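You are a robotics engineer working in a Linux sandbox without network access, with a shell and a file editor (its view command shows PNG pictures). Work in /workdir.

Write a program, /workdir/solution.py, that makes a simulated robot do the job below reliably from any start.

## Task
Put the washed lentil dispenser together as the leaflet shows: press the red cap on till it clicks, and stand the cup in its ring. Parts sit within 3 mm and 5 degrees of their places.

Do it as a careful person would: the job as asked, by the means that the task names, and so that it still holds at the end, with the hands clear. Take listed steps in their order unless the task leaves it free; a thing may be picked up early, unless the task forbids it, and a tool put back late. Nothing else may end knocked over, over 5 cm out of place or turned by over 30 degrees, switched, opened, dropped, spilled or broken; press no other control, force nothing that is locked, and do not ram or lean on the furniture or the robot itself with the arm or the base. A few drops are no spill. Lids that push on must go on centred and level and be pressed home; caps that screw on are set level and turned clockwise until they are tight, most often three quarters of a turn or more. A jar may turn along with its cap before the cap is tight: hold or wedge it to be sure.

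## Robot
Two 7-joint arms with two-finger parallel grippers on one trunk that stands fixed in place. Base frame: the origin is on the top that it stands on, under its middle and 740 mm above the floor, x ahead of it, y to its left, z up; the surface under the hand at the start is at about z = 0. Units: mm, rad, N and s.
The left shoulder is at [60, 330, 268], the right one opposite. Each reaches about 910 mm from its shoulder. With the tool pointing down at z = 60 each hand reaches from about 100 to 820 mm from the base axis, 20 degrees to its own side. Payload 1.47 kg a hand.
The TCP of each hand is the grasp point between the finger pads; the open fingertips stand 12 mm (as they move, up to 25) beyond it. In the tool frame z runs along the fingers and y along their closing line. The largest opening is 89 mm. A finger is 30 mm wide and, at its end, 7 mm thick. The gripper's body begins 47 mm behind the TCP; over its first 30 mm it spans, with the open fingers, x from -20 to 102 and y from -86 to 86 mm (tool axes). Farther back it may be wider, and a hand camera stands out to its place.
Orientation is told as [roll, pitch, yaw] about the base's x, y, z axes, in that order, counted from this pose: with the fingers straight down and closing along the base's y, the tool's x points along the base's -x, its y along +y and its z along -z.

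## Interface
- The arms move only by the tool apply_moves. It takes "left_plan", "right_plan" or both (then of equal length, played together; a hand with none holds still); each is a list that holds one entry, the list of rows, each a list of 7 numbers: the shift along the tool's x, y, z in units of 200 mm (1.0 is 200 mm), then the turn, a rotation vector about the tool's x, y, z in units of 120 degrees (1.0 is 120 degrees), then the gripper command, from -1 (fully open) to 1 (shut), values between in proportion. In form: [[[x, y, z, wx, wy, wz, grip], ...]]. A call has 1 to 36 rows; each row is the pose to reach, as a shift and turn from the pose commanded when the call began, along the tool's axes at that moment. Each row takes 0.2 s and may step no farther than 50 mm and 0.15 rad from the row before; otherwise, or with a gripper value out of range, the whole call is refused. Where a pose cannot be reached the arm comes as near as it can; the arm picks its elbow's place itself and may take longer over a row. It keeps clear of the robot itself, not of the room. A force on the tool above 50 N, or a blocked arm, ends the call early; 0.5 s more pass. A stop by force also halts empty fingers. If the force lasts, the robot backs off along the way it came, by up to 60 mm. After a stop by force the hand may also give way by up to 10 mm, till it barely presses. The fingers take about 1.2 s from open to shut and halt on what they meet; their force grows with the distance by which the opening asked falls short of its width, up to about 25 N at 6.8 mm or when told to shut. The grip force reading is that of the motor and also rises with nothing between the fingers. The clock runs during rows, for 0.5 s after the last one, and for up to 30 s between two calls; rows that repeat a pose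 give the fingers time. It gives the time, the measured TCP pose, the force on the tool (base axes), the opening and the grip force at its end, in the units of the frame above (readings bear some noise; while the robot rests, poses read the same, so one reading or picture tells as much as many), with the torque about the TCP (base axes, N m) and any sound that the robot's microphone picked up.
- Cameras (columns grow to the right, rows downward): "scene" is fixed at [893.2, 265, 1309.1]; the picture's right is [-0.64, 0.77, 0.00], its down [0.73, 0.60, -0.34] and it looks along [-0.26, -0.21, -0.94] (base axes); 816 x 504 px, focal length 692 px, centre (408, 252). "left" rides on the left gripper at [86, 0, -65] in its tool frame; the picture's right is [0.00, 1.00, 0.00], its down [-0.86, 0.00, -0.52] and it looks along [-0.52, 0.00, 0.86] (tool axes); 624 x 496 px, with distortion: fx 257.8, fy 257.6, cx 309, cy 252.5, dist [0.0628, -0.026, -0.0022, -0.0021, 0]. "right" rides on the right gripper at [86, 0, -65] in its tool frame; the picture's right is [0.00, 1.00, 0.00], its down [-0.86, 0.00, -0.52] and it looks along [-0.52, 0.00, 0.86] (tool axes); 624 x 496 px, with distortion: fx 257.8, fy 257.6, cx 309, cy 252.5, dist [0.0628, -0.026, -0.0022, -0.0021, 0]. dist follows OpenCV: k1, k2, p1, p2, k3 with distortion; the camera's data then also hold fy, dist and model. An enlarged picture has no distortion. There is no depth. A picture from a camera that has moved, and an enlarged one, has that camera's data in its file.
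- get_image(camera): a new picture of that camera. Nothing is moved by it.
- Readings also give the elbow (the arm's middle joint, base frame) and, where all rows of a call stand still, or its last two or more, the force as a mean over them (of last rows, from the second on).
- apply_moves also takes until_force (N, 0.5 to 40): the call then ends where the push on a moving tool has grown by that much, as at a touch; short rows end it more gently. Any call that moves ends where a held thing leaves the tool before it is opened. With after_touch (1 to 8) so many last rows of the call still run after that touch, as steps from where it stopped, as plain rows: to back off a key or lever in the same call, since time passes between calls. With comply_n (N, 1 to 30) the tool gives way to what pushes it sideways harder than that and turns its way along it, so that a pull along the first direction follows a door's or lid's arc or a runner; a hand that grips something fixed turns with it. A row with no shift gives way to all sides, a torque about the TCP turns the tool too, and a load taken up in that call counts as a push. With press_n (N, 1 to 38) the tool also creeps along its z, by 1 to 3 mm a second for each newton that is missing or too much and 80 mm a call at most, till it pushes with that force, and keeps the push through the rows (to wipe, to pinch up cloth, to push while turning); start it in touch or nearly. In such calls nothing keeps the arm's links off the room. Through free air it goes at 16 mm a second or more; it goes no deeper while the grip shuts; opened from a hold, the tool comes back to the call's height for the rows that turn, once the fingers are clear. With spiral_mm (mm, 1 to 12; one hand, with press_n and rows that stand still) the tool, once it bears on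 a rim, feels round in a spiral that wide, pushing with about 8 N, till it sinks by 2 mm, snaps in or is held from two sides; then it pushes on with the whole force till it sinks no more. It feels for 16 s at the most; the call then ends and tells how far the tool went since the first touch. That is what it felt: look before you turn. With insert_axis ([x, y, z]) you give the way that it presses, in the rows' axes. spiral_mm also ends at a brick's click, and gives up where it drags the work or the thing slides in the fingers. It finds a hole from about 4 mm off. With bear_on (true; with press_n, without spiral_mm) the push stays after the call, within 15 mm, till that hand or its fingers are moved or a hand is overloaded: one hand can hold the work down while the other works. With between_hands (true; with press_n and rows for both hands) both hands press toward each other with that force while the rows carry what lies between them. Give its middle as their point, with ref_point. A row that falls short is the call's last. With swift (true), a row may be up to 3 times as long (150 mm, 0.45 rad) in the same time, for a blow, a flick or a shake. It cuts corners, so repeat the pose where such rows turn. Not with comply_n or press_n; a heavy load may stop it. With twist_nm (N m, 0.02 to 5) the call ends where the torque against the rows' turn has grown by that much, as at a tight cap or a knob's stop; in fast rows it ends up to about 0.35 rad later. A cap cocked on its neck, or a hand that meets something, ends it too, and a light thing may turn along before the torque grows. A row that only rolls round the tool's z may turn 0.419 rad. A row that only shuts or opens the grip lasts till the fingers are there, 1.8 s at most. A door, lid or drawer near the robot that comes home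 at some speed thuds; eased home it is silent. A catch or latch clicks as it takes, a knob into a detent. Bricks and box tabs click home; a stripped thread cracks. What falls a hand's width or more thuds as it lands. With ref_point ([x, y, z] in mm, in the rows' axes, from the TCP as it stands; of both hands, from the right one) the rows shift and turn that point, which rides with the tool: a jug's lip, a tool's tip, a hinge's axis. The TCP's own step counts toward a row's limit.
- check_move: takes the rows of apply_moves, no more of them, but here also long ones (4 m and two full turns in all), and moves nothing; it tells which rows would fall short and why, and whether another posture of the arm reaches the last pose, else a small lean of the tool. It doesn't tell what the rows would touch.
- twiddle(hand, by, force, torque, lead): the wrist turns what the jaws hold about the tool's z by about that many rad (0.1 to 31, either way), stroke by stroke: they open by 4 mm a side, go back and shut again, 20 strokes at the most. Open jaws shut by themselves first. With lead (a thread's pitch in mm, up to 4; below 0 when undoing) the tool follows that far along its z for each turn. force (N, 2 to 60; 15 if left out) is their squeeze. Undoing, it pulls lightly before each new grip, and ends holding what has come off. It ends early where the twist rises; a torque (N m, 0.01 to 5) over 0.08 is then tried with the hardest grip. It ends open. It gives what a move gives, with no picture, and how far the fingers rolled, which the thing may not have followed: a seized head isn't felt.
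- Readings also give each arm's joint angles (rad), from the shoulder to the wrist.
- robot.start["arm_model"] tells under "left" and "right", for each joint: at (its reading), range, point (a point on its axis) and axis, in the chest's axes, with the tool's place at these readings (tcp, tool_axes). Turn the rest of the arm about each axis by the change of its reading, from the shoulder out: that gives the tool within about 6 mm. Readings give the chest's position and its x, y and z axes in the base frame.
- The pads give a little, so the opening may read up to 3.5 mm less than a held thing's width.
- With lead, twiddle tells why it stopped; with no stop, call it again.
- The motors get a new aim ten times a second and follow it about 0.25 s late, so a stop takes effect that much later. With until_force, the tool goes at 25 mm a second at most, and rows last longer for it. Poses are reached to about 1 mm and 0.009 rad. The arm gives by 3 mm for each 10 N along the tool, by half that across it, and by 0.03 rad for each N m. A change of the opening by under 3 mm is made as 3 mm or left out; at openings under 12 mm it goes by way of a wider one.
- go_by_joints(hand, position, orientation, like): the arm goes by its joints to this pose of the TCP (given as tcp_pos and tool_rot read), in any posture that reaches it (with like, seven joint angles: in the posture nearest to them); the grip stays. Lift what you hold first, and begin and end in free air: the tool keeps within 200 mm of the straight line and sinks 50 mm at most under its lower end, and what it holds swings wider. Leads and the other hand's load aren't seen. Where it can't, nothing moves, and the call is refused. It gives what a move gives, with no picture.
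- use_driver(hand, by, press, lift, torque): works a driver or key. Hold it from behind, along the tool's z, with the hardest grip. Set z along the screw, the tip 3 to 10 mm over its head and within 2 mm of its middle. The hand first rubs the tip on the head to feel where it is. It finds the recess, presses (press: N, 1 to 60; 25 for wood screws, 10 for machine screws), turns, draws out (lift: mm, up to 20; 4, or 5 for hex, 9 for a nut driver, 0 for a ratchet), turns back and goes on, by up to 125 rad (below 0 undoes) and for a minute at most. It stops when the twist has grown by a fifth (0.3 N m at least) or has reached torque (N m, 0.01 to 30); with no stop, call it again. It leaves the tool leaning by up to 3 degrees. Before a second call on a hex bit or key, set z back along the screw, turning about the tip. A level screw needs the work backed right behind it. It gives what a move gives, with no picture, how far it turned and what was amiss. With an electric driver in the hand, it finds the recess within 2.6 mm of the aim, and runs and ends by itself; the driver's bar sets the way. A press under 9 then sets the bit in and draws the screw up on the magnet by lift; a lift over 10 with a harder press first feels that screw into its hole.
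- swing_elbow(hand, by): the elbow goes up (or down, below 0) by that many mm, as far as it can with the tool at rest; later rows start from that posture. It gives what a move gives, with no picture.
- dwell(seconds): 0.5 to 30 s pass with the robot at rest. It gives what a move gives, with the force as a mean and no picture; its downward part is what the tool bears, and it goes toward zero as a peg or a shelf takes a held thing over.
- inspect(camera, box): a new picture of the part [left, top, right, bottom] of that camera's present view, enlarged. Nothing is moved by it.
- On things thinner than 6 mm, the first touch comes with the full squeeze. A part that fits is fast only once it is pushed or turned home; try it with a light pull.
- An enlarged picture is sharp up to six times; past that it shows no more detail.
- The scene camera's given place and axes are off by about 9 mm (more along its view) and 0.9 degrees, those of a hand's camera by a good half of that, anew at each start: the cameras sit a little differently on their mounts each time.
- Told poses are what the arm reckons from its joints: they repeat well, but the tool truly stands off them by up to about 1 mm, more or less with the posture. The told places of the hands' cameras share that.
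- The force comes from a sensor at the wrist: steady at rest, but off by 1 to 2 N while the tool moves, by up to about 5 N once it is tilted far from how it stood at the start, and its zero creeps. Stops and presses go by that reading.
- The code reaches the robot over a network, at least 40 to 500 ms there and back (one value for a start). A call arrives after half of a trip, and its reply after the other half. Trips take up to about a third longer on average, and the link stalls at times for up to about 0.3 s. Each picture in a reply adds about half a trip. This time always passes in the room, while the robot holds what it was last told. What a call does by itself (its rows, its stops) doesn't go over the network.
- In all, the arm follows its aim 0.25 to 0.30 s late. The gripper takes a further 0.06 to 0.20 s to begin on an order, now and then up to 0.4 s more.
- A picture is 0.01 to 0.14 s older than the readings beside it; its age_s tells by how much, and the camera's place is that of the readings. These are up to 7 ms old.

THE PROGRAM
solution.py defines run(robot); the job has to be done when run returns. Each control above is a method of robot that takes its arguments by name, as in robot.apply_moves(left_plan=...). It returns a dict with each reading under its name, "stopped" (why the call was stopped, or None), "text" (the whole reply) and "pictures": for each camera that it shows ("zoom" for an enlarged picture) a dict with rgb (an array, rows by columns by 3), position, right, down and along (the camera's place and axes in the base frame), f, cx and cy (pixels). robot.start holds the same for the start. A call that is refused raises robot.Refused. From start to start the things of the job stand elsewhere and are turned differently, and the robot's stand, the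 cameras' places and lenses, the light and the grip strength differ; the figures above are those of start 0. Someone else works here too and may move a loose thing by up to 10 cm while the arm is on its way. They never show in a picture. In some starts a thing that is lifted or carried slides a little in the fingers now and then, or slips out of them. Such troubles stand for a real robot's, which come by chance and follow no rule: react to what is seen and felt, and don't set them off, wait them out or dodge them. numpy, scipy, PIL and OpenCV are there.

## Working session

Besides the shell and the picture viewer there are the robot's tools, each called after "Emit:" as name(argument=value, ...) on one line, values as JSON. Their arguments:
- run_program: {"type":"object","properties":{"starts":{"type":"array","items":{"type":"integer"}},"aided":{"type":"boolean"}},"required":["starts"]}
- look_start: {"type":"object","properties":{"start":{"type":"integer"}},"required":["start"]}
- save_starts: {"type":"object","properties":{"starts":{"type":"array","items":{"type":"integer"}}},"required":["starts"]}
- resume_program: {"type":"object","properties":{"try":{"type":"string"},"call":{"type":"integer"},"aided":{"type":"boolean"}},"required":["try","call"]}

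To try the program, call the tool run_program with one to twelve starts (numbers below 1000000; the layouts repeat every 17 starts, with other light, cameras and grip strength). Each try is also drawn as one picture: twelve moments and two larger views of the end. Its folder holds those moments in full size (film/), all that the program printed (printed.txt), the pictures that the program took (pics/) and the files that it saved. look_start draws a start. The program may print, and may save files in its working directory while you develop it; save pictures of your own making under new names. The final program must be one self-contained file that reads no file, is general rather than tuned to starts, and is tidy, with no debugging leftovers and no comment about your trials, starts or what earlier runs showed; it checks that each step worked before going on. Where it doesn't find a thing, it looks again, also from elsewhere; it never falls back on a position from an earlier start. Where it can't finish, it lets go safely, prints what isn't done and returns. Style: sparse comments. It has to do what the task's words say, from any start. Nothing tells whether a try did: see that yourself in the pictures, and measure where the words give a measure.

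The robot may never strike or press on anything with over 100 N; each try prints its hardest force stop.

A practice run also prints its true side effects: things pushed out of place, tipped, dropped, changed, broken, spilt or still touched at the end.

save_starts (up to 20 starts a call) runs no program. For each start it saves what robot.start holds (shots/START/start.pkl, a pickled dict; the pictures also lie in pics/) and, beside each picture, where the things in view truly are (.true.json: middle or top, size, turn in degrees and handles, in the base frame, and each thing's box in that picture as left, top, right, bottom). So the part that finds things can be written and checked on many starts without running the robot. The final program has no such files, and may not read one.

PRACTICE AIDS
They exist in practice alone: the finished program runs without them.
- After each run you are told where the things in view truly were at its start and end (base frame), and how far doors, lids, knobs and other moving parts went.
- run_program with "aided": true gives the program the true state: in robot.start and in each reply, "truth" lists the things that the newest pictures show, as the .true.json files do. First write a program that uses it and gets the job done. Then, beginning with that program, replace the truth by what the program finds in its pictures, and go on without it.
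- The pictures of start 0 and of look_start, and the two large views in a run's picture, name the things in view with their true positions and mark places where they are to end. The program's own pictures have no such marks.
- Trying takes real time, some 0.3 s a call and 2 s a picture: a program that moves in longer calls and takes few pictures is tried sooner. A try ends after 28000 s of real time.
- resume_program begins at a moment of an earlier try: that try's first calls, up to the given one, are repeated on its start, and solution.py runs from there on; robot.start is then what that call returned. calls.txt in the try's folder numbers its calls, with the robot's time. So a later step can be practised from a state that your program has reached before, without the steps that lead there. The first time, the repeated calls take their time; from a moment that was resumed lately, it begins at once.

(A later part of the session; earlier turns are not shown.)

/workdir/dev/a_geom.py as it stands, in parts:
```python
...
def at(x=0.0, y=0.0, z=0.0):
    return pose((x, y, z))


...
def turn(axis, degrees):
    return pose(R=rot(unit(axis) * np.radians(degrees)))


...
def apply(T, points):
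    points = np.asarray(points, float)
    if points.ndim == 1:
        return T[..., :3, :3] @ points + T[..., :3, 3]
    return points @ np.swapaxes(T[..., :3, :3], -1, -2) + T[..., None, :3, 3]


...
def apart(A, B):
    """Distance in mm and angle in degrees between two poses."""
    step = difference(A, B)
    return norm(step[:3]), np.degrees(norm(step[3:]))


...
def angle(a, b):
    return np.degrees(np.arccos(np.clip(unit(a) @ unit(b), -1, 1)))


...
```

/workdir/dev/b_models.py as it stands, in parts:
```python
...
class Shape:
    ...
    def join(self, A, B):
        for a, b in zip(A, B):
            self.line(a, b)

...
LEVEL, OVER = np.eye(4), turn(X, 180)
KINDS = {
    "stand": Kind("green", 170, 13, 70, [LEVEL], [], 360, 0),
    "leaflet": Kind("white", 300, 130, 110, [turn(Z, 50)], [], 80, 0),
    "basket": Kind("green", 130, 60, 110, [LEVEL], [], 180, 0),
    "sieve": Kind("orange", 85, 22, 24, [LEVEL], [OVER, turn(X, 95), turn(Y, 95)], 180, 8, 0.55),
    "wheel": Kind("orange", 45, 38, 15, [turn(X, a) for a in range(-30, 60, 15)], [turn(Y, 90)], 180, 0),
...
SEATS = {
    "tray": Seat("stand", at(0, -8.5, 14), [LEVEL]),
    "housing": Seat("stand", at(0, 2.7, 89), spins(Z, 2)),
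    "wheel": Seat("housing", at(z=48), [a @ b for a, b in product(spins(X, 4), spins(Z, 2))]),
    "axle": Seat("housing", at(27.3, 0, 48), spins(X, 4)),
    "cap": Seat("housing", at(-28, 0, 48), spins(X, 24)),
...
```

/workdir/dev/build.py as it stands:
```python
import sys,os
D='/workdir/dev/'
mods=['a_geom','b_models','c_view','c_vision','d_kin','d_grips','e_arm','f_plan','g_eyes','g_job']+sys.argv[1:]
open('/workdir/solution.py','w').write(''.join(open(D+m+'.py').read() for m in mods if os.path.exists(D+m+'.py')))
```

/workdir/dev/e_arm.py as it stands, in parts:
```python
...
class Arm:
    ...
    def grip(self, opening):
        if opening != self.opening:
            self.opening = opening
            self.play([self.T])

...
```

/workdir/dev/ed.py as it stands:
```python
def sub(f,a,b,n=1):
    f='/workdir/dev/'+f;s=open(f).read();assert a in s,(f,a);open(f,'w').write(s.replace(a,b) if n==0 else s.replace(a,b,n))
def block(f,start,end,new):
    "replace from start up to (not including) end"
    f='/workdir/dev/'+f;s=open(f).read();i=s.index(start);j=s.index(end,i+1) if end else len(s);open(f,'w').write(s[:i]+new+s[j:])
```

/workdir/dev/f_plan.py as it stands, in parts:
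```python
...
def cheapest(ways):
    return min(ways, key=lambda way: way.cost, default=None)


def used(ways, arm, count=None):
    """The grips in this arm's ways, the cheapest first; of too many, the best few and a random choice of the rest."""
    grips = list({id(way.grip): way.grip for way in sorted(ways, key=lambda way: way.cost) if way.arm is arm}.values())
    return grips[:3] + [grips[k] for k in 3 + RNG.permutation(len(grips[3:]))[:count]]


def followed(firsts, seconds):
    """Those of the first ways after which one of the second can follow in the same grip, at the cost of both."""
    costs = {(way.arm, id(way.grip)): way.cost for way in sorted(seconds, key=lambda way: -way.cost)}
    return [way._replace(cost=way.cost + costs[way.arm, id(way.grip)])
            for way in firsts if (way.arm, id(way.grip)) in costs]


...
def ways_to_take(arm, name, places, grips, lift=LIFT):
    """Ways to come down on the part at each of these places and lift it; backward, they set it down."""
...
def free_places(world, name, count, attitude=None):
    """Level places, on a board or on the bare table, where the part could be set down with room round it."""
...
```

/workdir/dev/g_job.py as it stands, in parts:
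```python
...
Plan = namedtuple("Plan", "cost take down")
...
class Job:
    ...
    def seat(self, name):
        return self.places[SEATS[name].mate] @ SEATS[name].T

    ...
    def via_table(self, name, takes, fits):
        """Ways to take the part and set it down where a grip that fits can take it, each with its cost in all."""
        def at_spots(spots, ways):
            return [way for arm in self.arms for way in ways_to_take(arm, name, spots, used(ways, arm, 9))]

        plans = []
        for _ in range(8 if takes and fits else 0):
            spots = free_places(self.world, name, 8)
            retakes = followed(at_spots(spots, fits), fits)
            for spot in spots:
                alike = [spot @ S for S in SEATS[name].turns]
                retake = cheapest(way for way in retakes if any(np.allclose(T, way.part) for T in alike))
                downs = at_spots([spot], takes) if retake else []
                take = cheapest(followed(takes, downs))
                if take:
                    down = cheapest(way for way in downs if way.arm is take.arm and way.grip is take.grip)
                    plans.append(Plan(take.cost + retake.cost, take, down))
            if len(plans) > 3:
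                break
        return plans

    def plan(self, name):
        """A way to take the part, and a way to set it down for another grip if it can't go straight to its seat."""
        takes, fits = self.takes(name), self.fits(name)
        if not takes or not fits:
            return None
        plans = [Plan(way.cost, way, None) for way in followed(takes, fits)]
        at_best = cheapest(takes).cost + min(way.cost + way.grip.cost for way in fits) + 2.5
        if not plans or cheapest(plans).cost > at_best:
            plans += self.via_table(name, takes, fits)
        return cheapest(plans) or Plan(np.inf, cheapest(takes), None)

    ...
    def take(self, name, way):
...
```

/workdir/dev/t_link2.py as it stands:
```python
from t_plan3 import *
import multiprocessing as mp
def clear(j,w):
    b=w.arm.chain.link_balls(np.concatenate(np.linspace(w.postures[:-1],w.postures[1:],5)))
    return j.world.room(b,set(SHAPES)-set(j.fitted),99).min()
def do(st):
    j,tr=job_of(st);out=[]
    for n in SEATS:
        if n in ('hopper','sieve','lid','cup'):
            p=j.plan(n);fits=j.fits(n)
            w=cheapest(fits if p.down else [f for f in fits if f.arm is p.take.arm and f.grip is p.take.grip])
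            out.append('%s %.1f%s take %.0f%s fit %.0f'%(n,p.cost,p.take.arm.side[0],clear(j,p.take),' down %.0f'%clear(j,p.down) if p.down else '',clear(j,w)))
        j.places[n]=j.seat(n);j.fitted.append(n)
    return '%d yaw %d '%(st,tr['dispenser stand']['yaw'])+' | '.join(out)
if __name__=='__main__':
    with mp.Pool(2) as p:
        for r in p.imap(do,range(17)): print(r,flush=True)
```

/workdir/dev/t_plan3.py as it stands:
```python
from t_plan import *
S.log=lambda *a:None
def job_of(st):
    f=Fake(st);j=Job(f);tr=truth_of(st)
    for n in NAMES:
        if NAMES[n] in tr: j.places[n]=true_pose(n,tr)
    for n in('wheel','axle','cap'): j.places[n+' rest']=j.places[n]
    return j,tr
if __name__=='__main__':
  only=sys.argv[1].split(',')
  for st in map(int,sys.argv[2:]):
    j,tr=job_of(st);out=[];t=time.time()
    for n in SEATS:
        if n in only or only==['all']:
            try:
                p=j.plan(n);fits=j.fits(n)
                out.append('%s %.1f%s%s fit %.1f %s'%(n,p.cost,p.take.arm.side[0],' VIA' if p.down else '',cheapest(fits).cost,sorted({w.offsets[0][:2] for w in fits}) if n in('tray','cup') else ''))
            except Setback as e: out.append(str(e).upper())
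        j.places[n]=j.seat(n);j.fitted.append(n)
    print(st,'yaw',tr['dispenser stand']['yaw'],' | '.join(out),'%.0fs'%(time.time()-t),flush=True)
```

View /tmp/m.png

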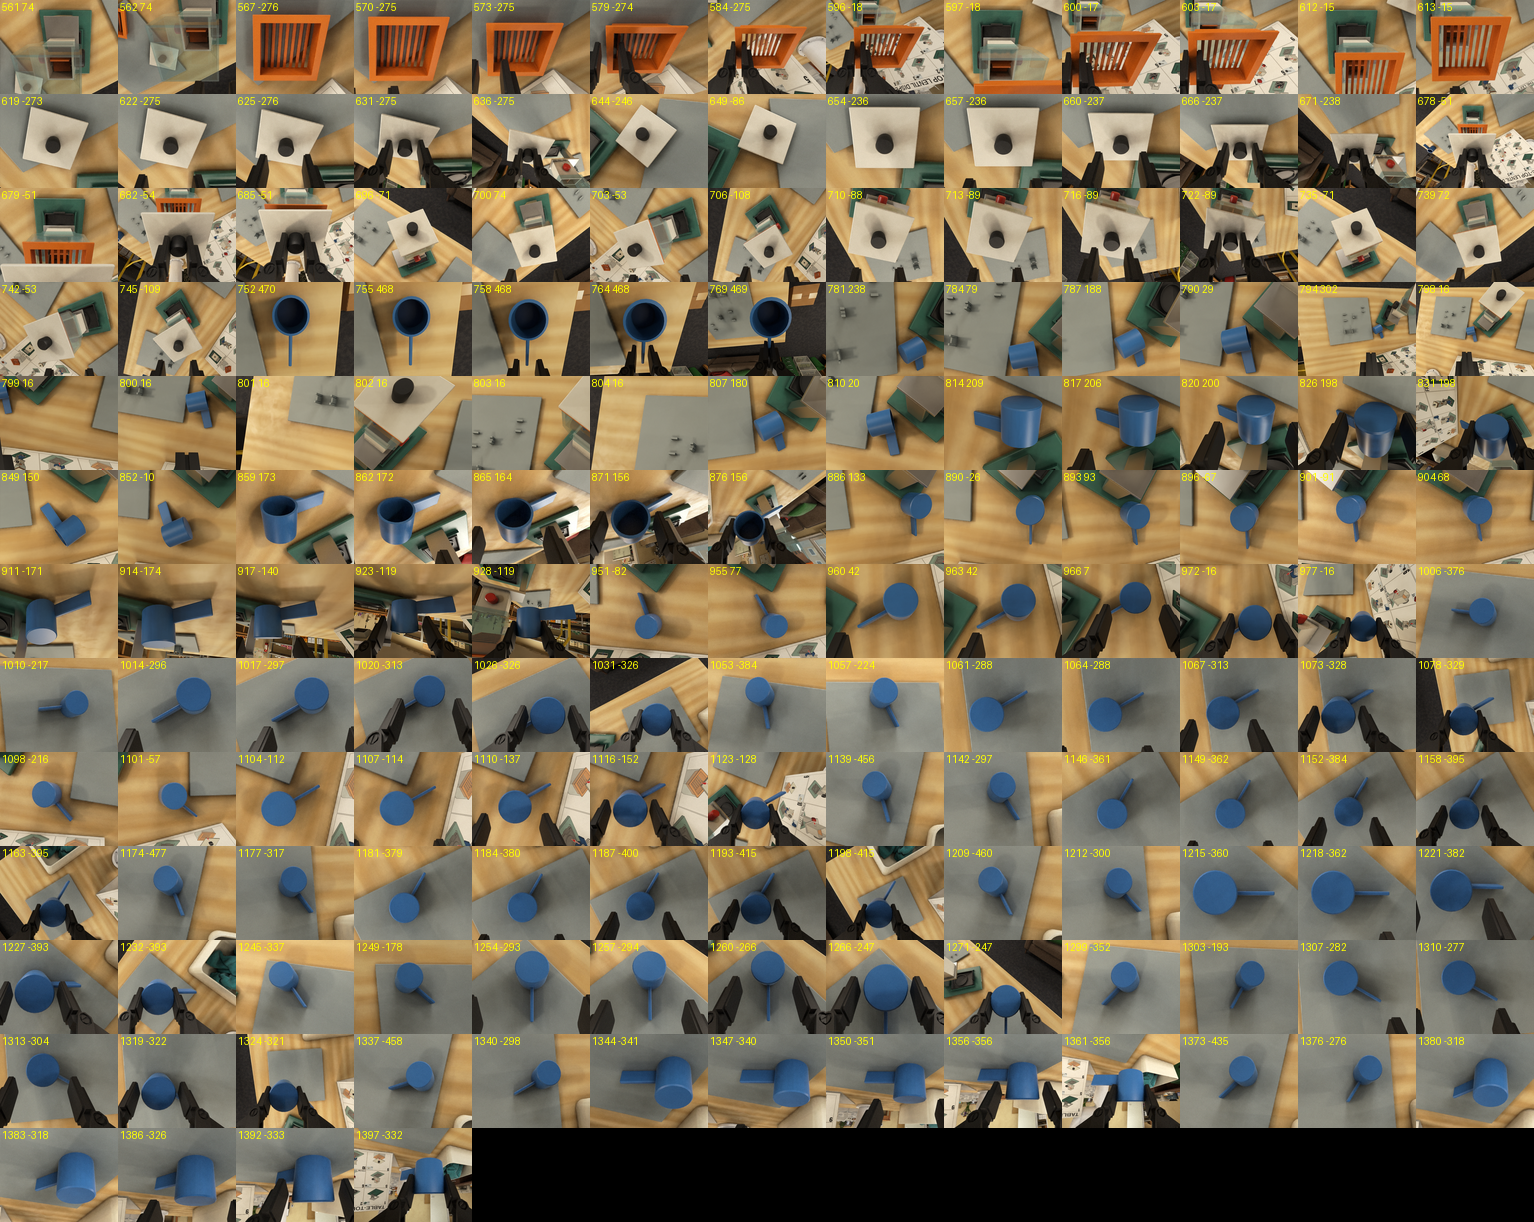

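```bash
cd /workdir/dev; cat > _e.py <<'E'
from ed import *
sub('g_job.py','''    def plan(self, name):
''','''    def lay_over(self, name, takes):
        """Ways to lay a part that stands on its head on its side, from where another grip can right it."""
        upset = KINDS[name].upset
        if self.places[name][2, 2] > -0.7 or not any(attitude is OVER for attitude in upset):
            return []
        spots = [spot for side in upset if abs(side[2, 2]) < 0.2 for spot in free_places(self.world, name, 8, side)]
        downs = [way for arm in self.arms for way in ways_to_take(arm, name, spots, used(takes, arm, 60))]
        return [Plan(take.cost, take, cheapest(alike(take, downs))) for take in followed(takes, downs)]

    def plan(self, name):
''')
sub('g_job.py','''        return cheapest(plans) or Plan(np.inf''','''        return cheapest(plans or self.lay_over(name, takes)) or Plan(np.inf''')
sub('g_job.py','''                alike = [spot @ S for S in SEATS[name].turns]
                retake = cheapest(way for way in retakes if any(np.allclose(T, way.part) for T in alike))
''','''                turned = [spot @ S for S in SEATS[name].turns]
                retake = cheapest(way for way in retakes if any(np.allclose(T, way.part) for T in turned))
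''')
sub('g_job.py','''                    down = cheapest(way for way in downs if way.arm is take.arm and way.grip is take.grip)
                    plans.append(Plan(take.cost + retake.cost, take, down))
''','''                    plans.append(Plan(take.cost + retake.cost, take, cheapest(alike(take, downs))))
''')
sub('f_plan.py','''def followed(firsts, seconds):''','''def alike(way, others):
    return [other for other in others if other.arm is way.arm and other.grip is way.grip]


def followed(firsts, seconds):''')
E
python _e.py; python build.py; cat > t_over.py <<'E'
from t_plan3 import *
from t_link2 import clear
import multiprocessing as mp
def do(a):
    x,y,z,yaw=a
    j,tr=job_of(12);out=[];t=time.time()
    for n in list(SEATS)[:-1]: j.places[n]=j.seat(n);j.fitted.append(n)
    j.places['cup']=at(x,y,z+50)@turn(Z,yaw)@OVER
    for k in range(4):
        p=j.plan('cup')
        if not p: out.append('NO PLAN');break
        out.append('%.1f %s grip %s lean %.0f'%(p.cost,p.take.arm.side[0],p.take.grip.T[:3,3].round(),angle(p.take.tools[2][:3,2],-Z))+(' down %s zaxis %s yaxis %s lean %.0f'%(p.down.part[:3,3].round(),p.down.part[:3,2],p.down.part[:3,1],angle(p.down.tools[2][:3,2],-Z)) if p.down else '')+' %.0fs'%(time.time()-t))
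        if not p.down or p.down.part[2,2]>.9: break
        T=p.down.part
        T=min((T@turn(Z,r) for r in range(-180,180,2)),key=lambda T:abs(apply(T,(0,-75,40))[2]-(T[2,3]-25+3))+0.01*apart(T,p.down.part)[1])
        j.places['cup']=T
    return '\n   '.join([str(a)]+out)
if __name__=='__main__':
    with mp.Pool(2) as p:
        for r in p.imap(do,[(493,-264,9,35),(400,60,0,100)]): print(r,flush=True)
E
time timeout 400 python t_over.py
```

```text
(493, -264, 9, 35)
   7.8 l grip [  0. -11.   5.] lean 52 down [ 446. -312.   34.] zaxis [ 0.02 -1.    0.  ] yaxis [ 0. -0. -1.] lean 38 58s
   8.9 r grip [11.  6. 41.] lean 30 down [ 494. -272.    9.] zaxis [0. 0. 1.] yaxis [ 0.46 -0.89  0.  ] lean 62 96s
(400, 60, 0, 100)
   8.5 r grip [ 0. -7.  1.] lean 30 down [ 528. -374.   34.] zaxis [ 0.28 -0.96  0.  ] yaxis [ 0. -0. -1.] lean 60 55s
   8.3 r grip [ 4.  2. 28.] lean 72 down [ 470. -400.    9.] zaxis [0. 0. 1.] yaxis [ 0.41 -0.91  0.  ] lean 18 95s
real	1m41.097s
user	2m58.243s
sys	0m2.712s
```

```bash
cd /workdir/dev; free -m; python t_unused.py | grep -v "name _"; awk 'length>120' ../solution.py; cp ../solution.py final_v5.txt; md5sum ../solution.py; grep -n "open(\|pickle\|import" ../solution.py
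```

```text
               total        used        free      shared  buff/cache   available
Mem:            3984         408        3337          13         534        3576
Swap:              0           0           0
0bfb4550ffd02ee742e213337108edaf  ../solution.py
2:from collections import Counter, namedtuple
3:from contextlib import suppress
4:from functools import cache
5:from itertools import product
7:import cv2
8:import numpy as np
9:from scipy.ndimage import median_filter
10:from scipy.optimize import least_squares
11:from scipy.sparse.csgraph import dijkstra
12:from scipy.spatial import ConvexHull
13:from scipy.spatial.transform import Rotation
```

Emit:
run_program(starts=[154,155,156,158,159,160,161,162,165])

```text
start 154: the program ran to its end; ended at 882 s after 649 calls; force stops 0; side effects: none; picture: runs/058_start154/film.png
truly, at the start (base frame, mm): dispenser stand middle [453.0, 51.0, 52.0], turned -31.0 degrees; drip tray middle [607.0, -340.0, 20.0], turned 40.0 degrees; wheel housing middle [455.0, 240.0, 49.0], turned 90.0 degrees; paddle wheel middle [456.0, 340.0, 39.0], turned 0.0 degrees; knob axle middle [540.0, 318.0, 28.0], turned 93.0 degrees; lentil hopper middle [388.0, -339.0, 55.0], turned 18.0 degrees; stone sieve middle [631.0, -114.0, 20.0], turned 101.0 degrees; hopper lid middle [647.0, 83.0, 15.0], turned -140.0 degrees; portion cup middle [491.0, 500.0, 25.0], turned -15.0 degrees; axle cap middle [584.0, 231.0, 20.0], turned -179.0 degrees; hopper board middle [504.0, -231.0, 5.0], turned 97.0 degrees; dispenser leaflet middle [209.0, 18.0, 133.0], turned 85.0 degrees; wheel board middle [525.0, 320.0, 20.0], turned 90.0 degrees
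truly, at the end (base frame, mm): dispenser stand middle [453.0, 51.0, 52.0], turned -31.0 degrees; drip tray middle [448.0, 42.0, 25.0], turned -31.0 degrees; wheel housing middle [454.0, 53.0, 129.0], turned -31.0 degrees; paddle wheel middle [453.0, 53.0, 137.0], turned -121.0 degrees; knob axle middle [458.0, 50.0, 136.0], turned -123.0 degrees; lentil hopper middle [454.0, 53.0, 205.0], turned 149.0 degrees; stone sieve middle [453.0, 53.0, 244.0], turned -31.0 degrees; hopper lid middle [454.0, 53.0, 263.0], turned -31.0 degrees; portion cup middle [441.0, 31.0, 43.0], turned -31.0 degrees; axle cap middle [421.0, 72.0, 136.0], turned -122.0 degrees; teal t-shirt middle [287.0, -554.0, 40.0], its own corners (two of the hem, then the upper outer ends) [[226.0, -580.0, 5.0], [277.0, -533.0, 5.0], [394.0, -566.0, 5.0], [311.0, -594.0, 5.0]], the middle of its top edge [303.0, -573.0, 83.0], 17% lying open; clothes basket middle [305.0, -542.0, 45.0], turned 90.0 degrees; wheel board middle [524.0, 320.0, 20.0], turned 90.0 degrees; hopper board middle [504.0, -231.0, 5.0], turned 97.0 degrees
Setback: the housing has slid in the fingers.
The dispenser is put together.

start 155: the program ran to its end; ended at 1231 s after 794 calls; force stops 0; side effects: none; picture: runs/058_start155/film.png
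truly, at the start (base frame, mm): dispenser stand middle [451.0, -66.0, 52.0], turned 48.0 degrees; drip tray middle [657.0, -510.0, 19.0], turned 161.0 degrees; wheel housing middle [448.0, 142.0, 49.0], turned 90.0 degrees; paddle wheel middle [449.0, 242.0, 39.0], turned 0.0 degrees; knob axle middle [533.0, 219.0, 28.0], turned 92.0 degrees; lentil hopper middle [353.0, -447.0, 53.0], turned -134.0 degrees; stone sieve middle [385.0, -313.0, 20.0], turned 101.0 degrees; hopper lid middle [642.0, -28.0, 15.0], turned 96.0 degrees; portion cup middle [651.0, 209.0, 34.0], turned 133.0 degrees; axle cap middle [577.0, 133.0, 20.0], turned -179.0 degrees; wheel board middle [518.0, 222.0, 20.0], turned 90.0 degrees; dispenser leaflet middle [165.0, -40.0, 133.0], turned 92.0 degrees; hopper board middle [513.0, -378.0, 5.0], turned 90.0 degrees
truly, at the end (base frame, mm): dispenser stand middle [451.0, -66.0, 52.0], turned 48.0 degrees; drip tray middle [457.0, -72.0, 25.0], turned 48.0 degrees; wheel housing middle [449.0, -65.0, 129.0], turned 48.0 degrees; paddle wheel middle [449.0, -65.0, 137.0], turned -42.0 degrees; knob axle middle [452.0, -61.0, 136.0], turned -43.0 degrees; lentil hopper middle [449.0, -65.0, 205.0], turned -132.0 degrees; stone sieve middle [449.0, -64.0, 244.0], turned -132.0 degrees; hopper lid middle [449.0, -64.0, 263.0], turned 48.0 degrees; portion cup middle [467.0, -82.0, 43.0], turned 48.0 degrees; axle cap middle [424.0, -93.0, 136.0], turned -42.0 degrees; hopper board middle [513.0, -378.0, 5.0], turned 90.0 degrees; wheel board middle [516.0, 221.0, 20.0], turned 90.0 degrees
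The dispenser is put together.

start 156: the program ran to its end; ended at 1192 s after 834 calls; force stops 0; side effects: none; picture: runs/058_start156/film.png
truly, at the start (base frame, mm): dispenser stand middle [515.0, -96.0, 52.0], turned -180.0 degrees; drip tray middle [607.0, -402.0, 20.0], turned -43.0 degrees; wheel housing middle [456.0, 132.0, 49.0], turned 88.0 degrees; paddle wheel middle [460.0, 231.0, 39.0], turned -2.0 degrees; knob axle middle [544.0, 206.0, 28.0], turned 90.0 degrees; lentil hopper middle [421.0, -444.0, 55.0], turned 167.0 degrees; stone sieve middle [402.0, -280.0, 20.0], turned -157.0 degrees; hopper lid middle [673.0, -218.0, 24.0], turned -102.0 degrees; portion cup middle [479.0, 386.0, 17.0], turned -167.0 degrees; axle cap middle [585.0, 118.0, 20.0], turned 178.0 degrees; dispenser leaflet middle [195.0, -35.0, 133.0], turned 87.0 degrees; wheel board middle [529.0, 209.0, 20.0], turned 88.0 degrees; hopper board middle [539.0, -356.0, 5.0], turned 92.0 degrees
truly, at the end (base frame, mm): dispenser stand middle [515.0, -96.0, 52.0], turned -180.0 degrees; drip tray middle [515.0, -87.0, 25.0], turned -180.0 degrees; wheel housing middle [515.0, -99.0, 129.0], turned 1.0 degrees; paddle wheel middle [516.0, -99.0, 137.0], turned -90.0 degrees; knob axle middle [510.0, -100.0, 136.0], turned -88.0 degrees; lentil hopper middle [516.0, -99.0, 205.0], turned -180.0 degrees; stone sieve middle [515.0, -99.0, 244.0], turned -180.0 degrees; hopper lid middle [515.0, -98.0, 263.0], turned 0.0 degrees; portion cup middle [514.0, -74.0, 43.0], turned -179.0 degrees; axle cap middle [553.0, -99.0, 136.0], turned 90.0 degrees; hopper board middle [539.0, -356.0, 5.0], turned 92.0 degrees
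Setback: the right hand fell short: stopped in row 6 (right hand): the held thing left the tool; the commanded pose is now the measured one.
Setback: the right arm was stopped: stopped (right hand): the held thing left the tool; the commanded pose is now the measured one.
Setback: the right hand fell short: stopped in row 6 (right hand): the held thing left the tool; the commanded pose is now the measured one.
Setback: the right hand fell short: stopped in row 5 (right hand): the held thing left the tool; the commanded pose is now the measured one.
Setback: the sieve has slid in the fingers.
The dispenser is put together.

start 158: the program ran to its end; ended at 1108 s after 765 calls; force stops 0; side effects: none; picture: runs/058_start158/film.png
truly, at the start (base frame, mm): dispenser stand middle [482.0, 11.0, 52.0], turned 87.0 degrees; drip tray middle [652.0, -218.0, 20.0], turned 18.0 degrees; wheel housing middle [448.0, 182.0, 49.0], turned 92.0 degrees; paddle wheel middle [445.0, 282.0, 39.0], turned 2.0 degrees; knob axle middle [530.0, 262.0, 28.0], turned 95.0 degrees; lentil hopper middle [373.0, -375.0, 53.0], turned 132.0 degrees; stone sieve middle [401.0, -143.0, 18.0], turned 149.0 degrees; hopper lid middle [654.0, -72.0, 15.0], turned -3.0 degrees; portion cup middle [456.0, 344.0, 34.0], turned 90.0 degrees; axle cap middle [577.0, 177.0, 20.0], turned -177.0 degrees; dispenser leaflet middle [183.0, -12.0, 133.0], turned 92.0 degrees; hopper board middle [528.0, -284.0, 5.0], turned 92.0 degrees; wheel board middle [515.0, 264.0, 20.0], turned 92.0 degrees
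truly, at the end (base frame, mm): dispenser stand middle [482.0, 11.0, 52.0], turned 87.0 degrees; drip tray middle [491.0, 11.0, 25.0], turned 88.0 degrees; wheel housing middle [479.0, 11.0, 129.0], turned -93.0 degrees; paddle wheel middle [480.0, 11.0, 137.0], turned -2.0 degrees; knob axle middle [480.0, 17.0, 136.0], turned -3.0 degrees; lentil hopper middle [480.0, 11.0, 205.0], turned -93.0 degrees; stone sieve middle [480.0, 12.0, 244.0], turned -92.0 degrees; hopper lid middle [480.0, 12.0, 263.0], turned -92.0 degrees; portion cup middle [505.0, 9.0, 43.0], turned 87.0 degrees; axle cap middle [479.0, -25.0, 136.0], turned -179.0 degrees; wheel board middle [512.0, 264.0, 20.0], turned 93.0 degrees; hopper board middle [528.0, -284.0, 5.0], turned 92.0 degrees; teal t-shirt middle [287.0, -604.0, 40.0], its own corners (two of the hem, then the upper outer ends) [[226.0, -630.0, 5.0], [277.0, -583.0, 5.0], [394.0, -616.0, 5.0], [311.0, -644.0, 5.0]], the middle of its top edge [303.0, -623.0, 83.0], 17% lying open
The dispenser is put together.

start 159: the program ran to its end; ended at 1882 s after 963 calls; force stops 0; side effects: none; picture: runs/058_start159/film.png
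truly, at the start (base frame, mm): dispenser stand middle [392.0, -36.0, 52.0], turned -138.0 degrees; drip tray middle [596.0, -463.0, 19.0], turned 3.0 degrees; wheel housing middle [409.0, 183.0, 49.0], turned 88.0 degrees; paddle wheel middle [413.0, 283.0, 39.0], turned -2.0 degrees; knob axle middle [497.0, 258.0, 28.0], turned 90.0 degrees; lentil hopper middle [414.0, -398.0, 55.0], turned 91.0 degrees; stone sieve middle [389.0, -285.0, 20.0], turned -3.0 degrees; hopper lid middle [631.0, -258.0, 24.0], turned 83.0 degrees; portion cup middle [585.0, 312.0, 34.0], turned 83.0 degrees; axle cap middle [538.0, 169.0, 20.0], turned 179.0 degrees; wheel board middle [482.0, 260.0, 20.0], turned 88.0 degrees; dispenser leaflet middle [162.0, -26.0, 133.0], turned 91.0 degrees; hopper board middle [488.0, -322.0, 5.0], turned 91.0 degrees
truly, at the end (base frame, mm): dispenser stand middle [393.0, -36.0, 52.0], turned -138.0 degrees; drip tray middle [386.0, -30.0, 25.0], turned -138.0 degrees; wheel housing middle [395.0, -38.0, 129.0], turned 42.0 degrees; paddle wheel middle [395.0, -39.0, 137.0], turned -47.0 degrees; knob axle middle [391.0, -42.0, 136.0], turned -46.0 degrees; lentil hopper middle [394.0, -39.0, 205.0], turned 43.0 degrees; stone sieve middle [394.0, -39.0, 244.0], turned 43.0 degrees; hopper lid middle [394.0, -40.0, 263.0], turned -47.0 degrees; portion cup middle [377.0, -18.0, 43.0], turned -138.0 degrees; axle cap middle [423.0, -13.0, 136.0], turned -46.0 degrees; hopper board middle [488.0, -322.0, 5.0], turned 91.0 degrees; wheel board middle [482.0, 260.0, 20.0], turned 88.0 degrees
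Setback: the left arm was stopped: stopped (left hand): the held thing left the tool; the commanded pose is now the measured one.
Setback: the cup has slid in the fingers.
The dispenser is put together.

start 160: the program ran to its end; ended at 1639 s after 925 calls; force stops 0; side effects: none; picture: runs/058_start160/film.png
truly, at the start (base frame, mm): dispenser stand middle [512.0, -74.0, 52.0], turned -143.0 degrees; drip tray middle [579.0, -462.0, 20.0], turned -94.0 degrees; wheel housing middle [445.0, 130.0, 49.0], turned 91.0 degrees; paddle wheel middle [445.0, 230.0, 39.0], turned 1.0 degrees; knob axle middle [529.0, 209.0, 28.0], turned 92.0 degrees; lentil hopper middle [445.0, -417.0, 55.0], turned 7.0 degrees; stone sieve middle [402.0, -270.0, 19.0], turned -46.0 degrees; hopper lid middle [619.0, -335.0, 24.0], turned 100.0 degrees; portion cup middle [669.0, 366.0, 22.0], turned 168.0 degrees; axle cap middle [574.0, 123.0, 20.0], turned -179.0 degrees; wheel board middle [514.0, 211.0, 20.0], turned 91.0 degrees; dispenser leaflet middle [203.0, -44.0, 133.0], turned 90.0 degrees; hopper board middle [543.0, -366.0, 5.0], turned 89.0 degrees
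truly, at the end (base frame, mm): dispenser stand middle [512.0, -74.0, 52.0], turned -143.0 degrees; drip tray middle [506.0, -67.0, 25.0], turned -144.0 degrees; wheel housing middle [514.0, -77.0, 129.0], turned -142.0 degrees; paddle wheel middle [514.0, -76.0, 137.0], turned 128.0 degrees; knob axle middle [509.0, -80.0, 136.0], turned 127.0 degrees; lentil hopper middle [513.0, -76.0, 205.0], turned 39.0 degrees; hopper lid middle [514.0, -77.0, 263.0], turned -142.0 degrees; portion cup middle [499.0, -56.0, 43.0], turned -143.0 degrees; axle cap middle [542.0, -54.0, 136.0], turned 125.0 degrees; hopper board middle [543.0, -366.0, 5.0], turned 89.0 degrees; wheel board middle [514.0, 211.0, 20.0], turned 91.0 degrees
Setback: the hopper does not go in.
The dispenser is put together.

start 161: the program ran to its end; ended at 1233 s after 894 calls; force stops 0; side effects: none; picture: runs/058_start161/film.png
truly, at the start (base frame, mm): dispenser stand middle [542.0, 36.0, 52.0], turned 42.0 degrees; drip tray middle [626.0, -438.0, 17.0], turned 48.0 degrees; wheel housing middle [466.0, 237.0, 49.0], turned 98.0 degrees; paddle wheel middle [452.0, 336.0, 39.0], turned 8.0 degrees; knob axle middle [538.0, 326.0, 28.0], turned 101.0 degrees; lentil hopper middle [369.0, -361.0, 52.0], turned 18.0 degrees; stone sieve middle [428.0, -210.0, 20.0], turned 50.0 degrees; hopper lid middle [648.0, -284.0, 24.0], turned 144.0 degrees; portion cup middle [698.0, 301.0, 25.0], turned -53.0 degrees; axle cap middle [595.0, 247.0, 20.0], turned -171.0 degrees; dispenser leaflet middle [185.0, -27.0, 133.0], turned 93.0 degrees; hopper board middle [525.0, -263.0, 5.0], turned 86.0 degrees; wheel board middle [523.0, 326.0, 20.0], turned 98.0 degrees
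truly, at the end (base frame, mm): dispenser stand middle [542.0, 36.0, 52.0], turned 42.0 degrees; drip tray middle [547.0, 29.0, 25.0], turned 42.0 degrees; wheel housing middle [540.0, 37.0, 129.0], turned 42.0 degrees; paddle wheel middle [539.0, 37.0, 137.0], turned 132.0 degrees; knob axle middle [543.0, 40.0, 136.0], turned 133.0 degrees; lentil hopper middle [540.0, 37.0, 205.0], turned -139.0 degrees; stone sieve middle [539.0, 38.0, 244.0], turned 41.0 degrees; hopper lid middle [539.0, 38.0, 263.0], turned -139.0 degrees; portion cup middle [558.0, 18.0, 43.0], turned 42.0 degrees; axle cap middle [512.0, 12.0, 136.0], turned -49.0 degrees; teal t-shirt middle [287.0, -554.0, 40.0], its own corners (two of the hem, then the upper outer ends) [[226.0, -580.0, 5.0], [277.0, -533.0, 5.0], [394.0, -566.0, 5.0], [311.0, -594.0, 5.0]], the middle of its top edge [303.0, -573.0, 83.0], 17% lying open; clothes basket middle [305.0, -542.0, 45.0], turned 90.0 degrees; wheel board middle [523.0, 326.0, 20.0], turned 98.0 degrees; hopper board middle [525.0, -263.0, 5.0], turned 86.0 degrees
Setback: the tray is not where it should be.
Setback: the right hand fell short: stopped in row 6 (right hand): the held thing left the tool; the commanded pose is now the measured one.
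The dispenser is put together.

start 162: the program ran to its end; ended at 1030 s after 701 calls; force stops 0; side effects: none; picture: runs/058_start162/film.png
truly, at the start (base frame, mm): dispenser stand middle [464.0, -79.0, 52.0], turned 97.0 degrees; drip tray middle [631.0, -357.0, 20.0], turned 19.0 degrees; wheel housing middle [464.0, 138.0, 49.0], turned 6.0 degrees; paddle wheel middle [448.0, 242.0, 39.0], turned 2.0 degrees; knob axle middle [533.0, 224.0, 28.0], turned 95.0 degrees; lentil hopper middle [596.0, -508.0, 51.0], turned 75.0 degrees; stone sieve middle [464.0, -356.0, 20.0], turned 119.0 degrees; hopper lid middle [652.0, -188.0, 23.0], turned 103.0 degrees; portion cup middle [658.0, 9.0, 25.0], turned -2.0 degrees; axle cap middle [581.0, 139.0, 20.0], turned -177.0 degrees; hopper board middle [539.0, -348.0, 5.0], turned 103.0 degrees; dispenser leaflet middle [193.0, -38.0, 133.0], turned 93.0 degrees; wheel board middle [518.0, 225.0, 20.0], turned 92.0 degrees
truly, at the end (base frame, mm): dispenser stand middle [464.0, -79.0, 52.0], turned 97.0 degrees; drip tray middle [473.0, -78.0, 25.0], turned 97.0 degrees; wheel housing middle [462.0, -79.0, 129.0], turned -83.0 degrees; paddle wheel middle [463.0, -80.0, 137.0], turned 7.0 degrees; knob axle middle [462.0, -73.0, 136.0], turned 6.0 degrees; lentil hopper middle [462.0, -80.0, 205.0], turned 97.0 degrees; stone sieve middle [462.0, -81.0, 244.0], turned -83.0 degrees; hopper lid middle [462.0, -81.0, 263.0], turned 97.0 degrees; portion cup middle [488.0, -77.0, 43.0], turned 97.0 degrees; axle cap middle [467.0, -116.0, 136.0], turned -168.0 degrees; hopper board middle [539.0, -348.0, 5.0], turned 103.0 degrees; wheel board middle [516.0, 225.0, 20.0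], turned 93.0 degrees
The dispenser is put together.

start 165: the program ran to its end; ended at 1238 s after 848 calls; force stops 0; side effects: none; picture: runs/058_start165/film.png
truly, at the start (base frame, mm): dispenser stand middle [529.0, -8.0, 52.0], turned 57.0 degrees; drip tray middle [637.0, -395.0, 20.0], turned -58.0 degrees; wheel housing middle [450.0, 189.0, 49.0], turned 90.0 degrees; paddle wheel middle [451.0, 289.0, 39.0], turned 0.0 degrees; knob axle middle [535.0, 266.0, 28.0], turned 93.0 degrees; lentil hopper middle [452.0, -410.0, 55.0], turned -19.0 degrees; stone sieve middle [395.0, -239.0, 20.0], turned -138.0 degrees; hopper lid middle [566.0, -204.0, 24.0], turned -50.0 degrees; portion cup middle [544.0, 463.0, 25.0], turned 83.0 degrees; axle cap middle [579.0, 179.0, 20.0], turned -180.0 degrees; dispenser leaflet middle [185.0, -50.0, 133.0], turned 95.0 degrees; wheel board middle [520.0, 268.0, 20.0], turned 90.0 degrees; hopper board middle [508.0, -308.0, 5.0], turned 86.0 degrees
truly, at the end (base frame, mm): dispenser stand middle [529.0, -8.0, 52.0], turned 57.0 degrees; drip tray middle [537.0, -12.0, 25.0], turned 57.0 degrees; wheel housing middle [527.0, -6.0, 129.0], turned 56.0 degrees; paddle wheel middle [527.0, -6.0, 137.0], turned -34.0 degrees; knob axle middle [530.0, -2.0, 136.0], turned -36.0 degrees; lentil hopper middle [527.0, -7.0, 205.0], turned 57.0 degrees; stone sieve middle [527.0, -7.0, 244.0], turned -123.0 degrees; hopper lid middle [526.0, -6.0, 263.0], turned -33.0 degrees; portion cup middle [548.0, -20.0, 43.0], turned 57.0 degrees; axle cap middle [506.0, -37.0, 136.0], turned -35.0 degrees; hopper board middle [508.0, -308.0, 5.0], turned 86.0 degrees; wheel board middle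 [518.0, 268.0, 20.0], turned 90.0 degrees; teal t-shirt middle [287.0, -604.0, 40.0], its own corners (two of the hem, then the upper outer ends) [[226.0, -630.0, 5.0], [277.0, -583.0, 5.0], [394.0, -616.0, 5.0], [311.0, -644.0, 5.0]], the middle of its top edge [303.0, -623.0, 83.0], 17% lying open; clothes basket middle [305.0, -592.0, 45.0], turned 90.0 degrees
Setback: the tray is not where it should be.
The dispenser is put together.
```

```bash
cd /workdir; md5sum solution.py; ls runs | tail -12; cat dev/chk.py | head -60
```

```text
0bfb4550ffd02ee742e213337108edaf  solution.py
057_start152
057_start153
057_start157
058_start154
058_start155
058_start156
058_start158
058_start159
058_start160
058_start161
058_start162
058_start165
"""usage: chk.py < lines 'start sx sy syaw | name x y z yaw | ...'"""
import sys,numpy as np
SEAT={'tray':((0,-8.6,25),360),'housing':((0,2.7,129),180),'wheel':((0,2.7,137),90),'axle':((5.1,2.7,136.5),90),'hopper':((0,2.7,205),180),'sieve':((0,2.7,244),180),'lid':((0,2.7,263),90),'cup':((0,-22,43),360),'cap':((-37,2.7,136.5),0)}
for line in sys.stdin:
    if not line.strip(): continue
    head,*parts=line.split('|');st,sx,sy,syaw=map(float,head.split());a=np.radians(syaw)
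    R=np.array([[np.cos(a),np.sin(a),0],[-np.sin(a),np.cos(a),0],[0,0,1]]);out=[];worst=0
    for n,p in zip(SEAT,parts):
        if not p.strip(): out.append(n+' -');continue
        x,y,z,yaw=map(float,p.split());c,per=SEAT[n]
        d=np.linalg.norm(R@(x-sx,y-sy,z)-c);t=(yaw-syaw+per/2)%per-per/2 if per else 0;worst=max(worst,d)
        out.append('%s %.1f/%d'%(n,d,abs(t)))
    print(int(st),'worst %.1f'%worst,' '.join(out))
```

Emit:
run_program(starts=[163,164], aided=false)

```text
start 163: the program ran to its end; ended at 1259 s after 787 calls; force stops 0; side effects: none; picture: runs/059_start163/film.png
truly, at the start (base frame, mm): dispenser stand middle [471.0, 48.0, 52.0], turned 19.0 degrees; drip tray middle [653.0, -345.0, 20.0], turned -162.0 degrees; wheel housing middle [455.0, 240.0, 49.0], turned 90.0 degrees; paddle wheel middle [456.0, 340.0, 39.0], turned 0.0 degrees; knob axle middle [540.0, 318.0, 28.0], turned 92.0 degrees; lentil hopper middle [368.0, -327.0, 52.0], turned 24.0 degrees; stone sieve middle [569.0, -185.0, 20.0], turned 163.0 degrees; hopper lid middle [637.0, -25.0, 15.0], turned 167.0 degrees; portion cup middle [663.0, 139.0, 24.0], turned 7.0 degrees; axle cap middle [584.0, 231.0, 20.0], turned -179.0 degrees; dispenser leaflet middle [194.0, -13.0, 133.0], turned 90.0 degrees; wheel board middle [525.0, 320.0, 20.0], turned 90.0 degrees; hopper board middle [532.0, -260.0, 5.0], turned 93.0 degrees
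truly, at the end (base frame, mm): dispenser stand middle [471.0, 48.0, 52.0], turned 19.0 degrees; drip tray middle [474.0, 39.0, 25.0], turned 18.0 degrees; wheel housing middle [470.0, 50.0, 129.0], turned -161.0 degrees; paddle wheel middle [470.0, 50.0, 137.0], turned 108.0 degrees; knob axle middle [476.0, 52.0, 136.0], turned 109.0 degrees; lentil hopper middle [470.0, 50.0, 205.0], turned 19.0 degrees; stone sieve middle [470.0, 50.0, 244.0], turned -161.0 degrees; hopper lid middle [471.0, 50.0, 263.0], turned 109.0 degrees; portion cup middle [478.0, 27.0, 43.0], turned 19.0 degrees; axle cap middle [435.0, 39.0, 136.0], turned 109.0 degrees; teal t-shirt middle [287.0, -554.0, 40.0], its own corners (two of the hem, then the upper outer ends) [[226.0, -580.0, 5.0], [277.0, -533.0, 5.0], [394.0, -566.0, 5.0], [311.0, -594.0, 5.0]], the middle of its top edge [303.0, -573.0, 83.0], 17% lying open; clothes basket middle [305.0, -542.0, 45.0], turned 90.0 degrees; wheel board middle [523.0, 320.0, 20.0], turned 90.0 degrees; hopper board middle [532.0, -260.0, 5.0], turned 93.0 degrees
Setback: the tray has slid in the fingers.
Setback: the housing is not where it should be.
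The dispenser is put together.

start 164: the program ran to its end; ended at 1096 s after 713 calls; force stops 0; side effects: none; picture: runs/059_start164/film.png
truly, at the start (base frame, mm): dispenser stand middle [461.0, -77.0, 52.0], turned -144.0 degrees; drip tray middle [606.0, -497.0, 20.0], turned 46.0 degrees; wheel housing middle [449.0, 167.0, 49.0], turned -145.0 degrees; paddle wheel middle [459.0, 248.0, 39.0], turned -3.0 degrees; knob axle middle [542.0, 222.0, 28.0], turned 88.0 degrees; lentil hopper middle [367.0, -323.0, 53.0], turned 19.0 degrees; stone sieve middle [651.0, -326.0, 20.0], turned 57.0 degrees; hopper lid middle [661.0, -136.0, 15.0], turned -55.0 degrees; portion cup middle [666.0, 308.0, 36.0], turned -125.0 degrees; axle cap middle [582.0, 134.0, 20.0], turned 178.0 degrees; wheel board middle [527.0, 225.0, 20.0], turned 87.0 degrees; dispenser leaflet middle [182.0, -42.0, 133.0], turned 84.0 degrees; hopper board middle [525.0, -360.0, 5.0], turned 90.0 degrees
truly, at the end (base frame, mm): dispenser stand middle [461.0, -77.0, 52.0], turned -144.0 degrees; drip tray middle [455.0, -69.0, 25.0], turned -144.0 degrees; wheel housing middle [463.0, -79.0, 129.0], turned 36.0 degrees; paddle wheel middle [463.0, -78.0, 137.0], turned 126.0 degrees; knob axle middle [459.0, -81.0, 136.0], turned 125.0 degrees; lentil hopper middle [464.0, -79.0, 205.0], turned -144.0 degrees; stone sieve middle [463.0, -80.0, 244.0], turned -144.0 degrees; hopper lid middle [462.0, -80.0, 263.0], turned 36.0 degrees; portion cup middle [449.0, -59.0, 43.0], turned -144.0 degrees; axle cap middle [493.0, -56.0, 136.0], turned 126.0 degrees; hopper board middle [525.0, -360.0, 5.0], turned 90.0 degrees; wheel board middle [526.0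, 225.0, 20.0], turned 87.0 degrees
Setback: the cap is not home.
The dispenser is put together.
```

```bash
cd /workdir; md5sum solution.py; python dev/chk.py <<'E'
163 471 48 19|474 39 25 18|470 50 129 -161|470 50 137 108|476 52 136 109|470 50 205 19|470 50 244 -161|471 50 263 109|478 27 43 19|435 39 136 109
164 461 -77 -144|455 -69 25 -144|463 -79 129 36|463 -78 137 126|459 -81 136 125|464 -79 205 -144|463 -80 244 -144|462 -80 263 36|449 -59 43 -144|493 -56 136 126
E
ls runs/058_start160 runs/059_start164; for d in runs/058_* runs/059_*; do echo "== $d"; cat $d/printed.txt; done
```

```text
0bfb4550ffd02ee742e213337108edaf  solution.py
163 worst 1.2 tray 0.9/1 housing 0.6/0 wheel 0.6/1 axle 1.2/0 hopper 0.6/0 sieve 0.6/0 lid 1.0/0 cup 0.3/0 cap 0.7/0
164 worst 1.6 tray 1.4/0 housing 0.5/0 wheel 1.3/0 axle 1.4/1 hopper 1.4/0 sieve 0.9/0 lid 1.0/0 cup 1.0/0 cap 1.6/0
runs/058_start160:
calls.txt
film
film.png
pics
printed.txt
solution.py

runs/059_start164:
calls.txt
film
film.png
pics
printed.txt
solution.py
== runs/058_start154
Setback: the housing has slid in the fingers.
The dispenser is put together.
== runs/058_start155
The dispenser is put together.
== runs/058_start156
Setback: the right hand fell short: stopped in row 6 (right hand): the held thing left the tool; the commanded pose is now the measured one.
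Setback: the right arm was stopped: stopped (right hand): the held thing left the tool; the commanded pose is now the measured one.
Setback: the right hand fell short: stopped in row 6 (right hand): the held thing left the tool; the commanded pose is now the measured one.
Setback: the right hand fell short: stopped in row 5 (right hand): the held thing left the tool; the commanded pose is now the measured one.
Setback: the sieve has slid in the fingers.
The dispenser is put together.
== runs/058_start158
The dispenser is put together.
== runs/058_start159
Setback: the left arm was stopped: stopped (left hand): the held thing left the tool; the commanded pose is now the measured one.
Setback: the cup has slid in the fingers.
The dispenser is put together.
== runs/058_start160
Setback: the hopper does not go in.
The dispenser is put together.
== runs/058_start161
Setback: the tray is not where it should be.
Setback: the right hand fell short: stopped in row 6 (right hand): the held thing left the tool; the commanded pose is now the measured one.
The dispenser is put together.
== runs/058_start162
The dispenser is put together.
== runs/058_start165
Setback: the tray is not where it should be.
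The dispenser is put together.
== runs/059_start163
Setback: the tray has slid in the fingers.
Setback: the housing is not where it should be.
The dispenser is put together.
== runs/059_start164
Setback: the cap is not home.
The dispenser is put together.
```

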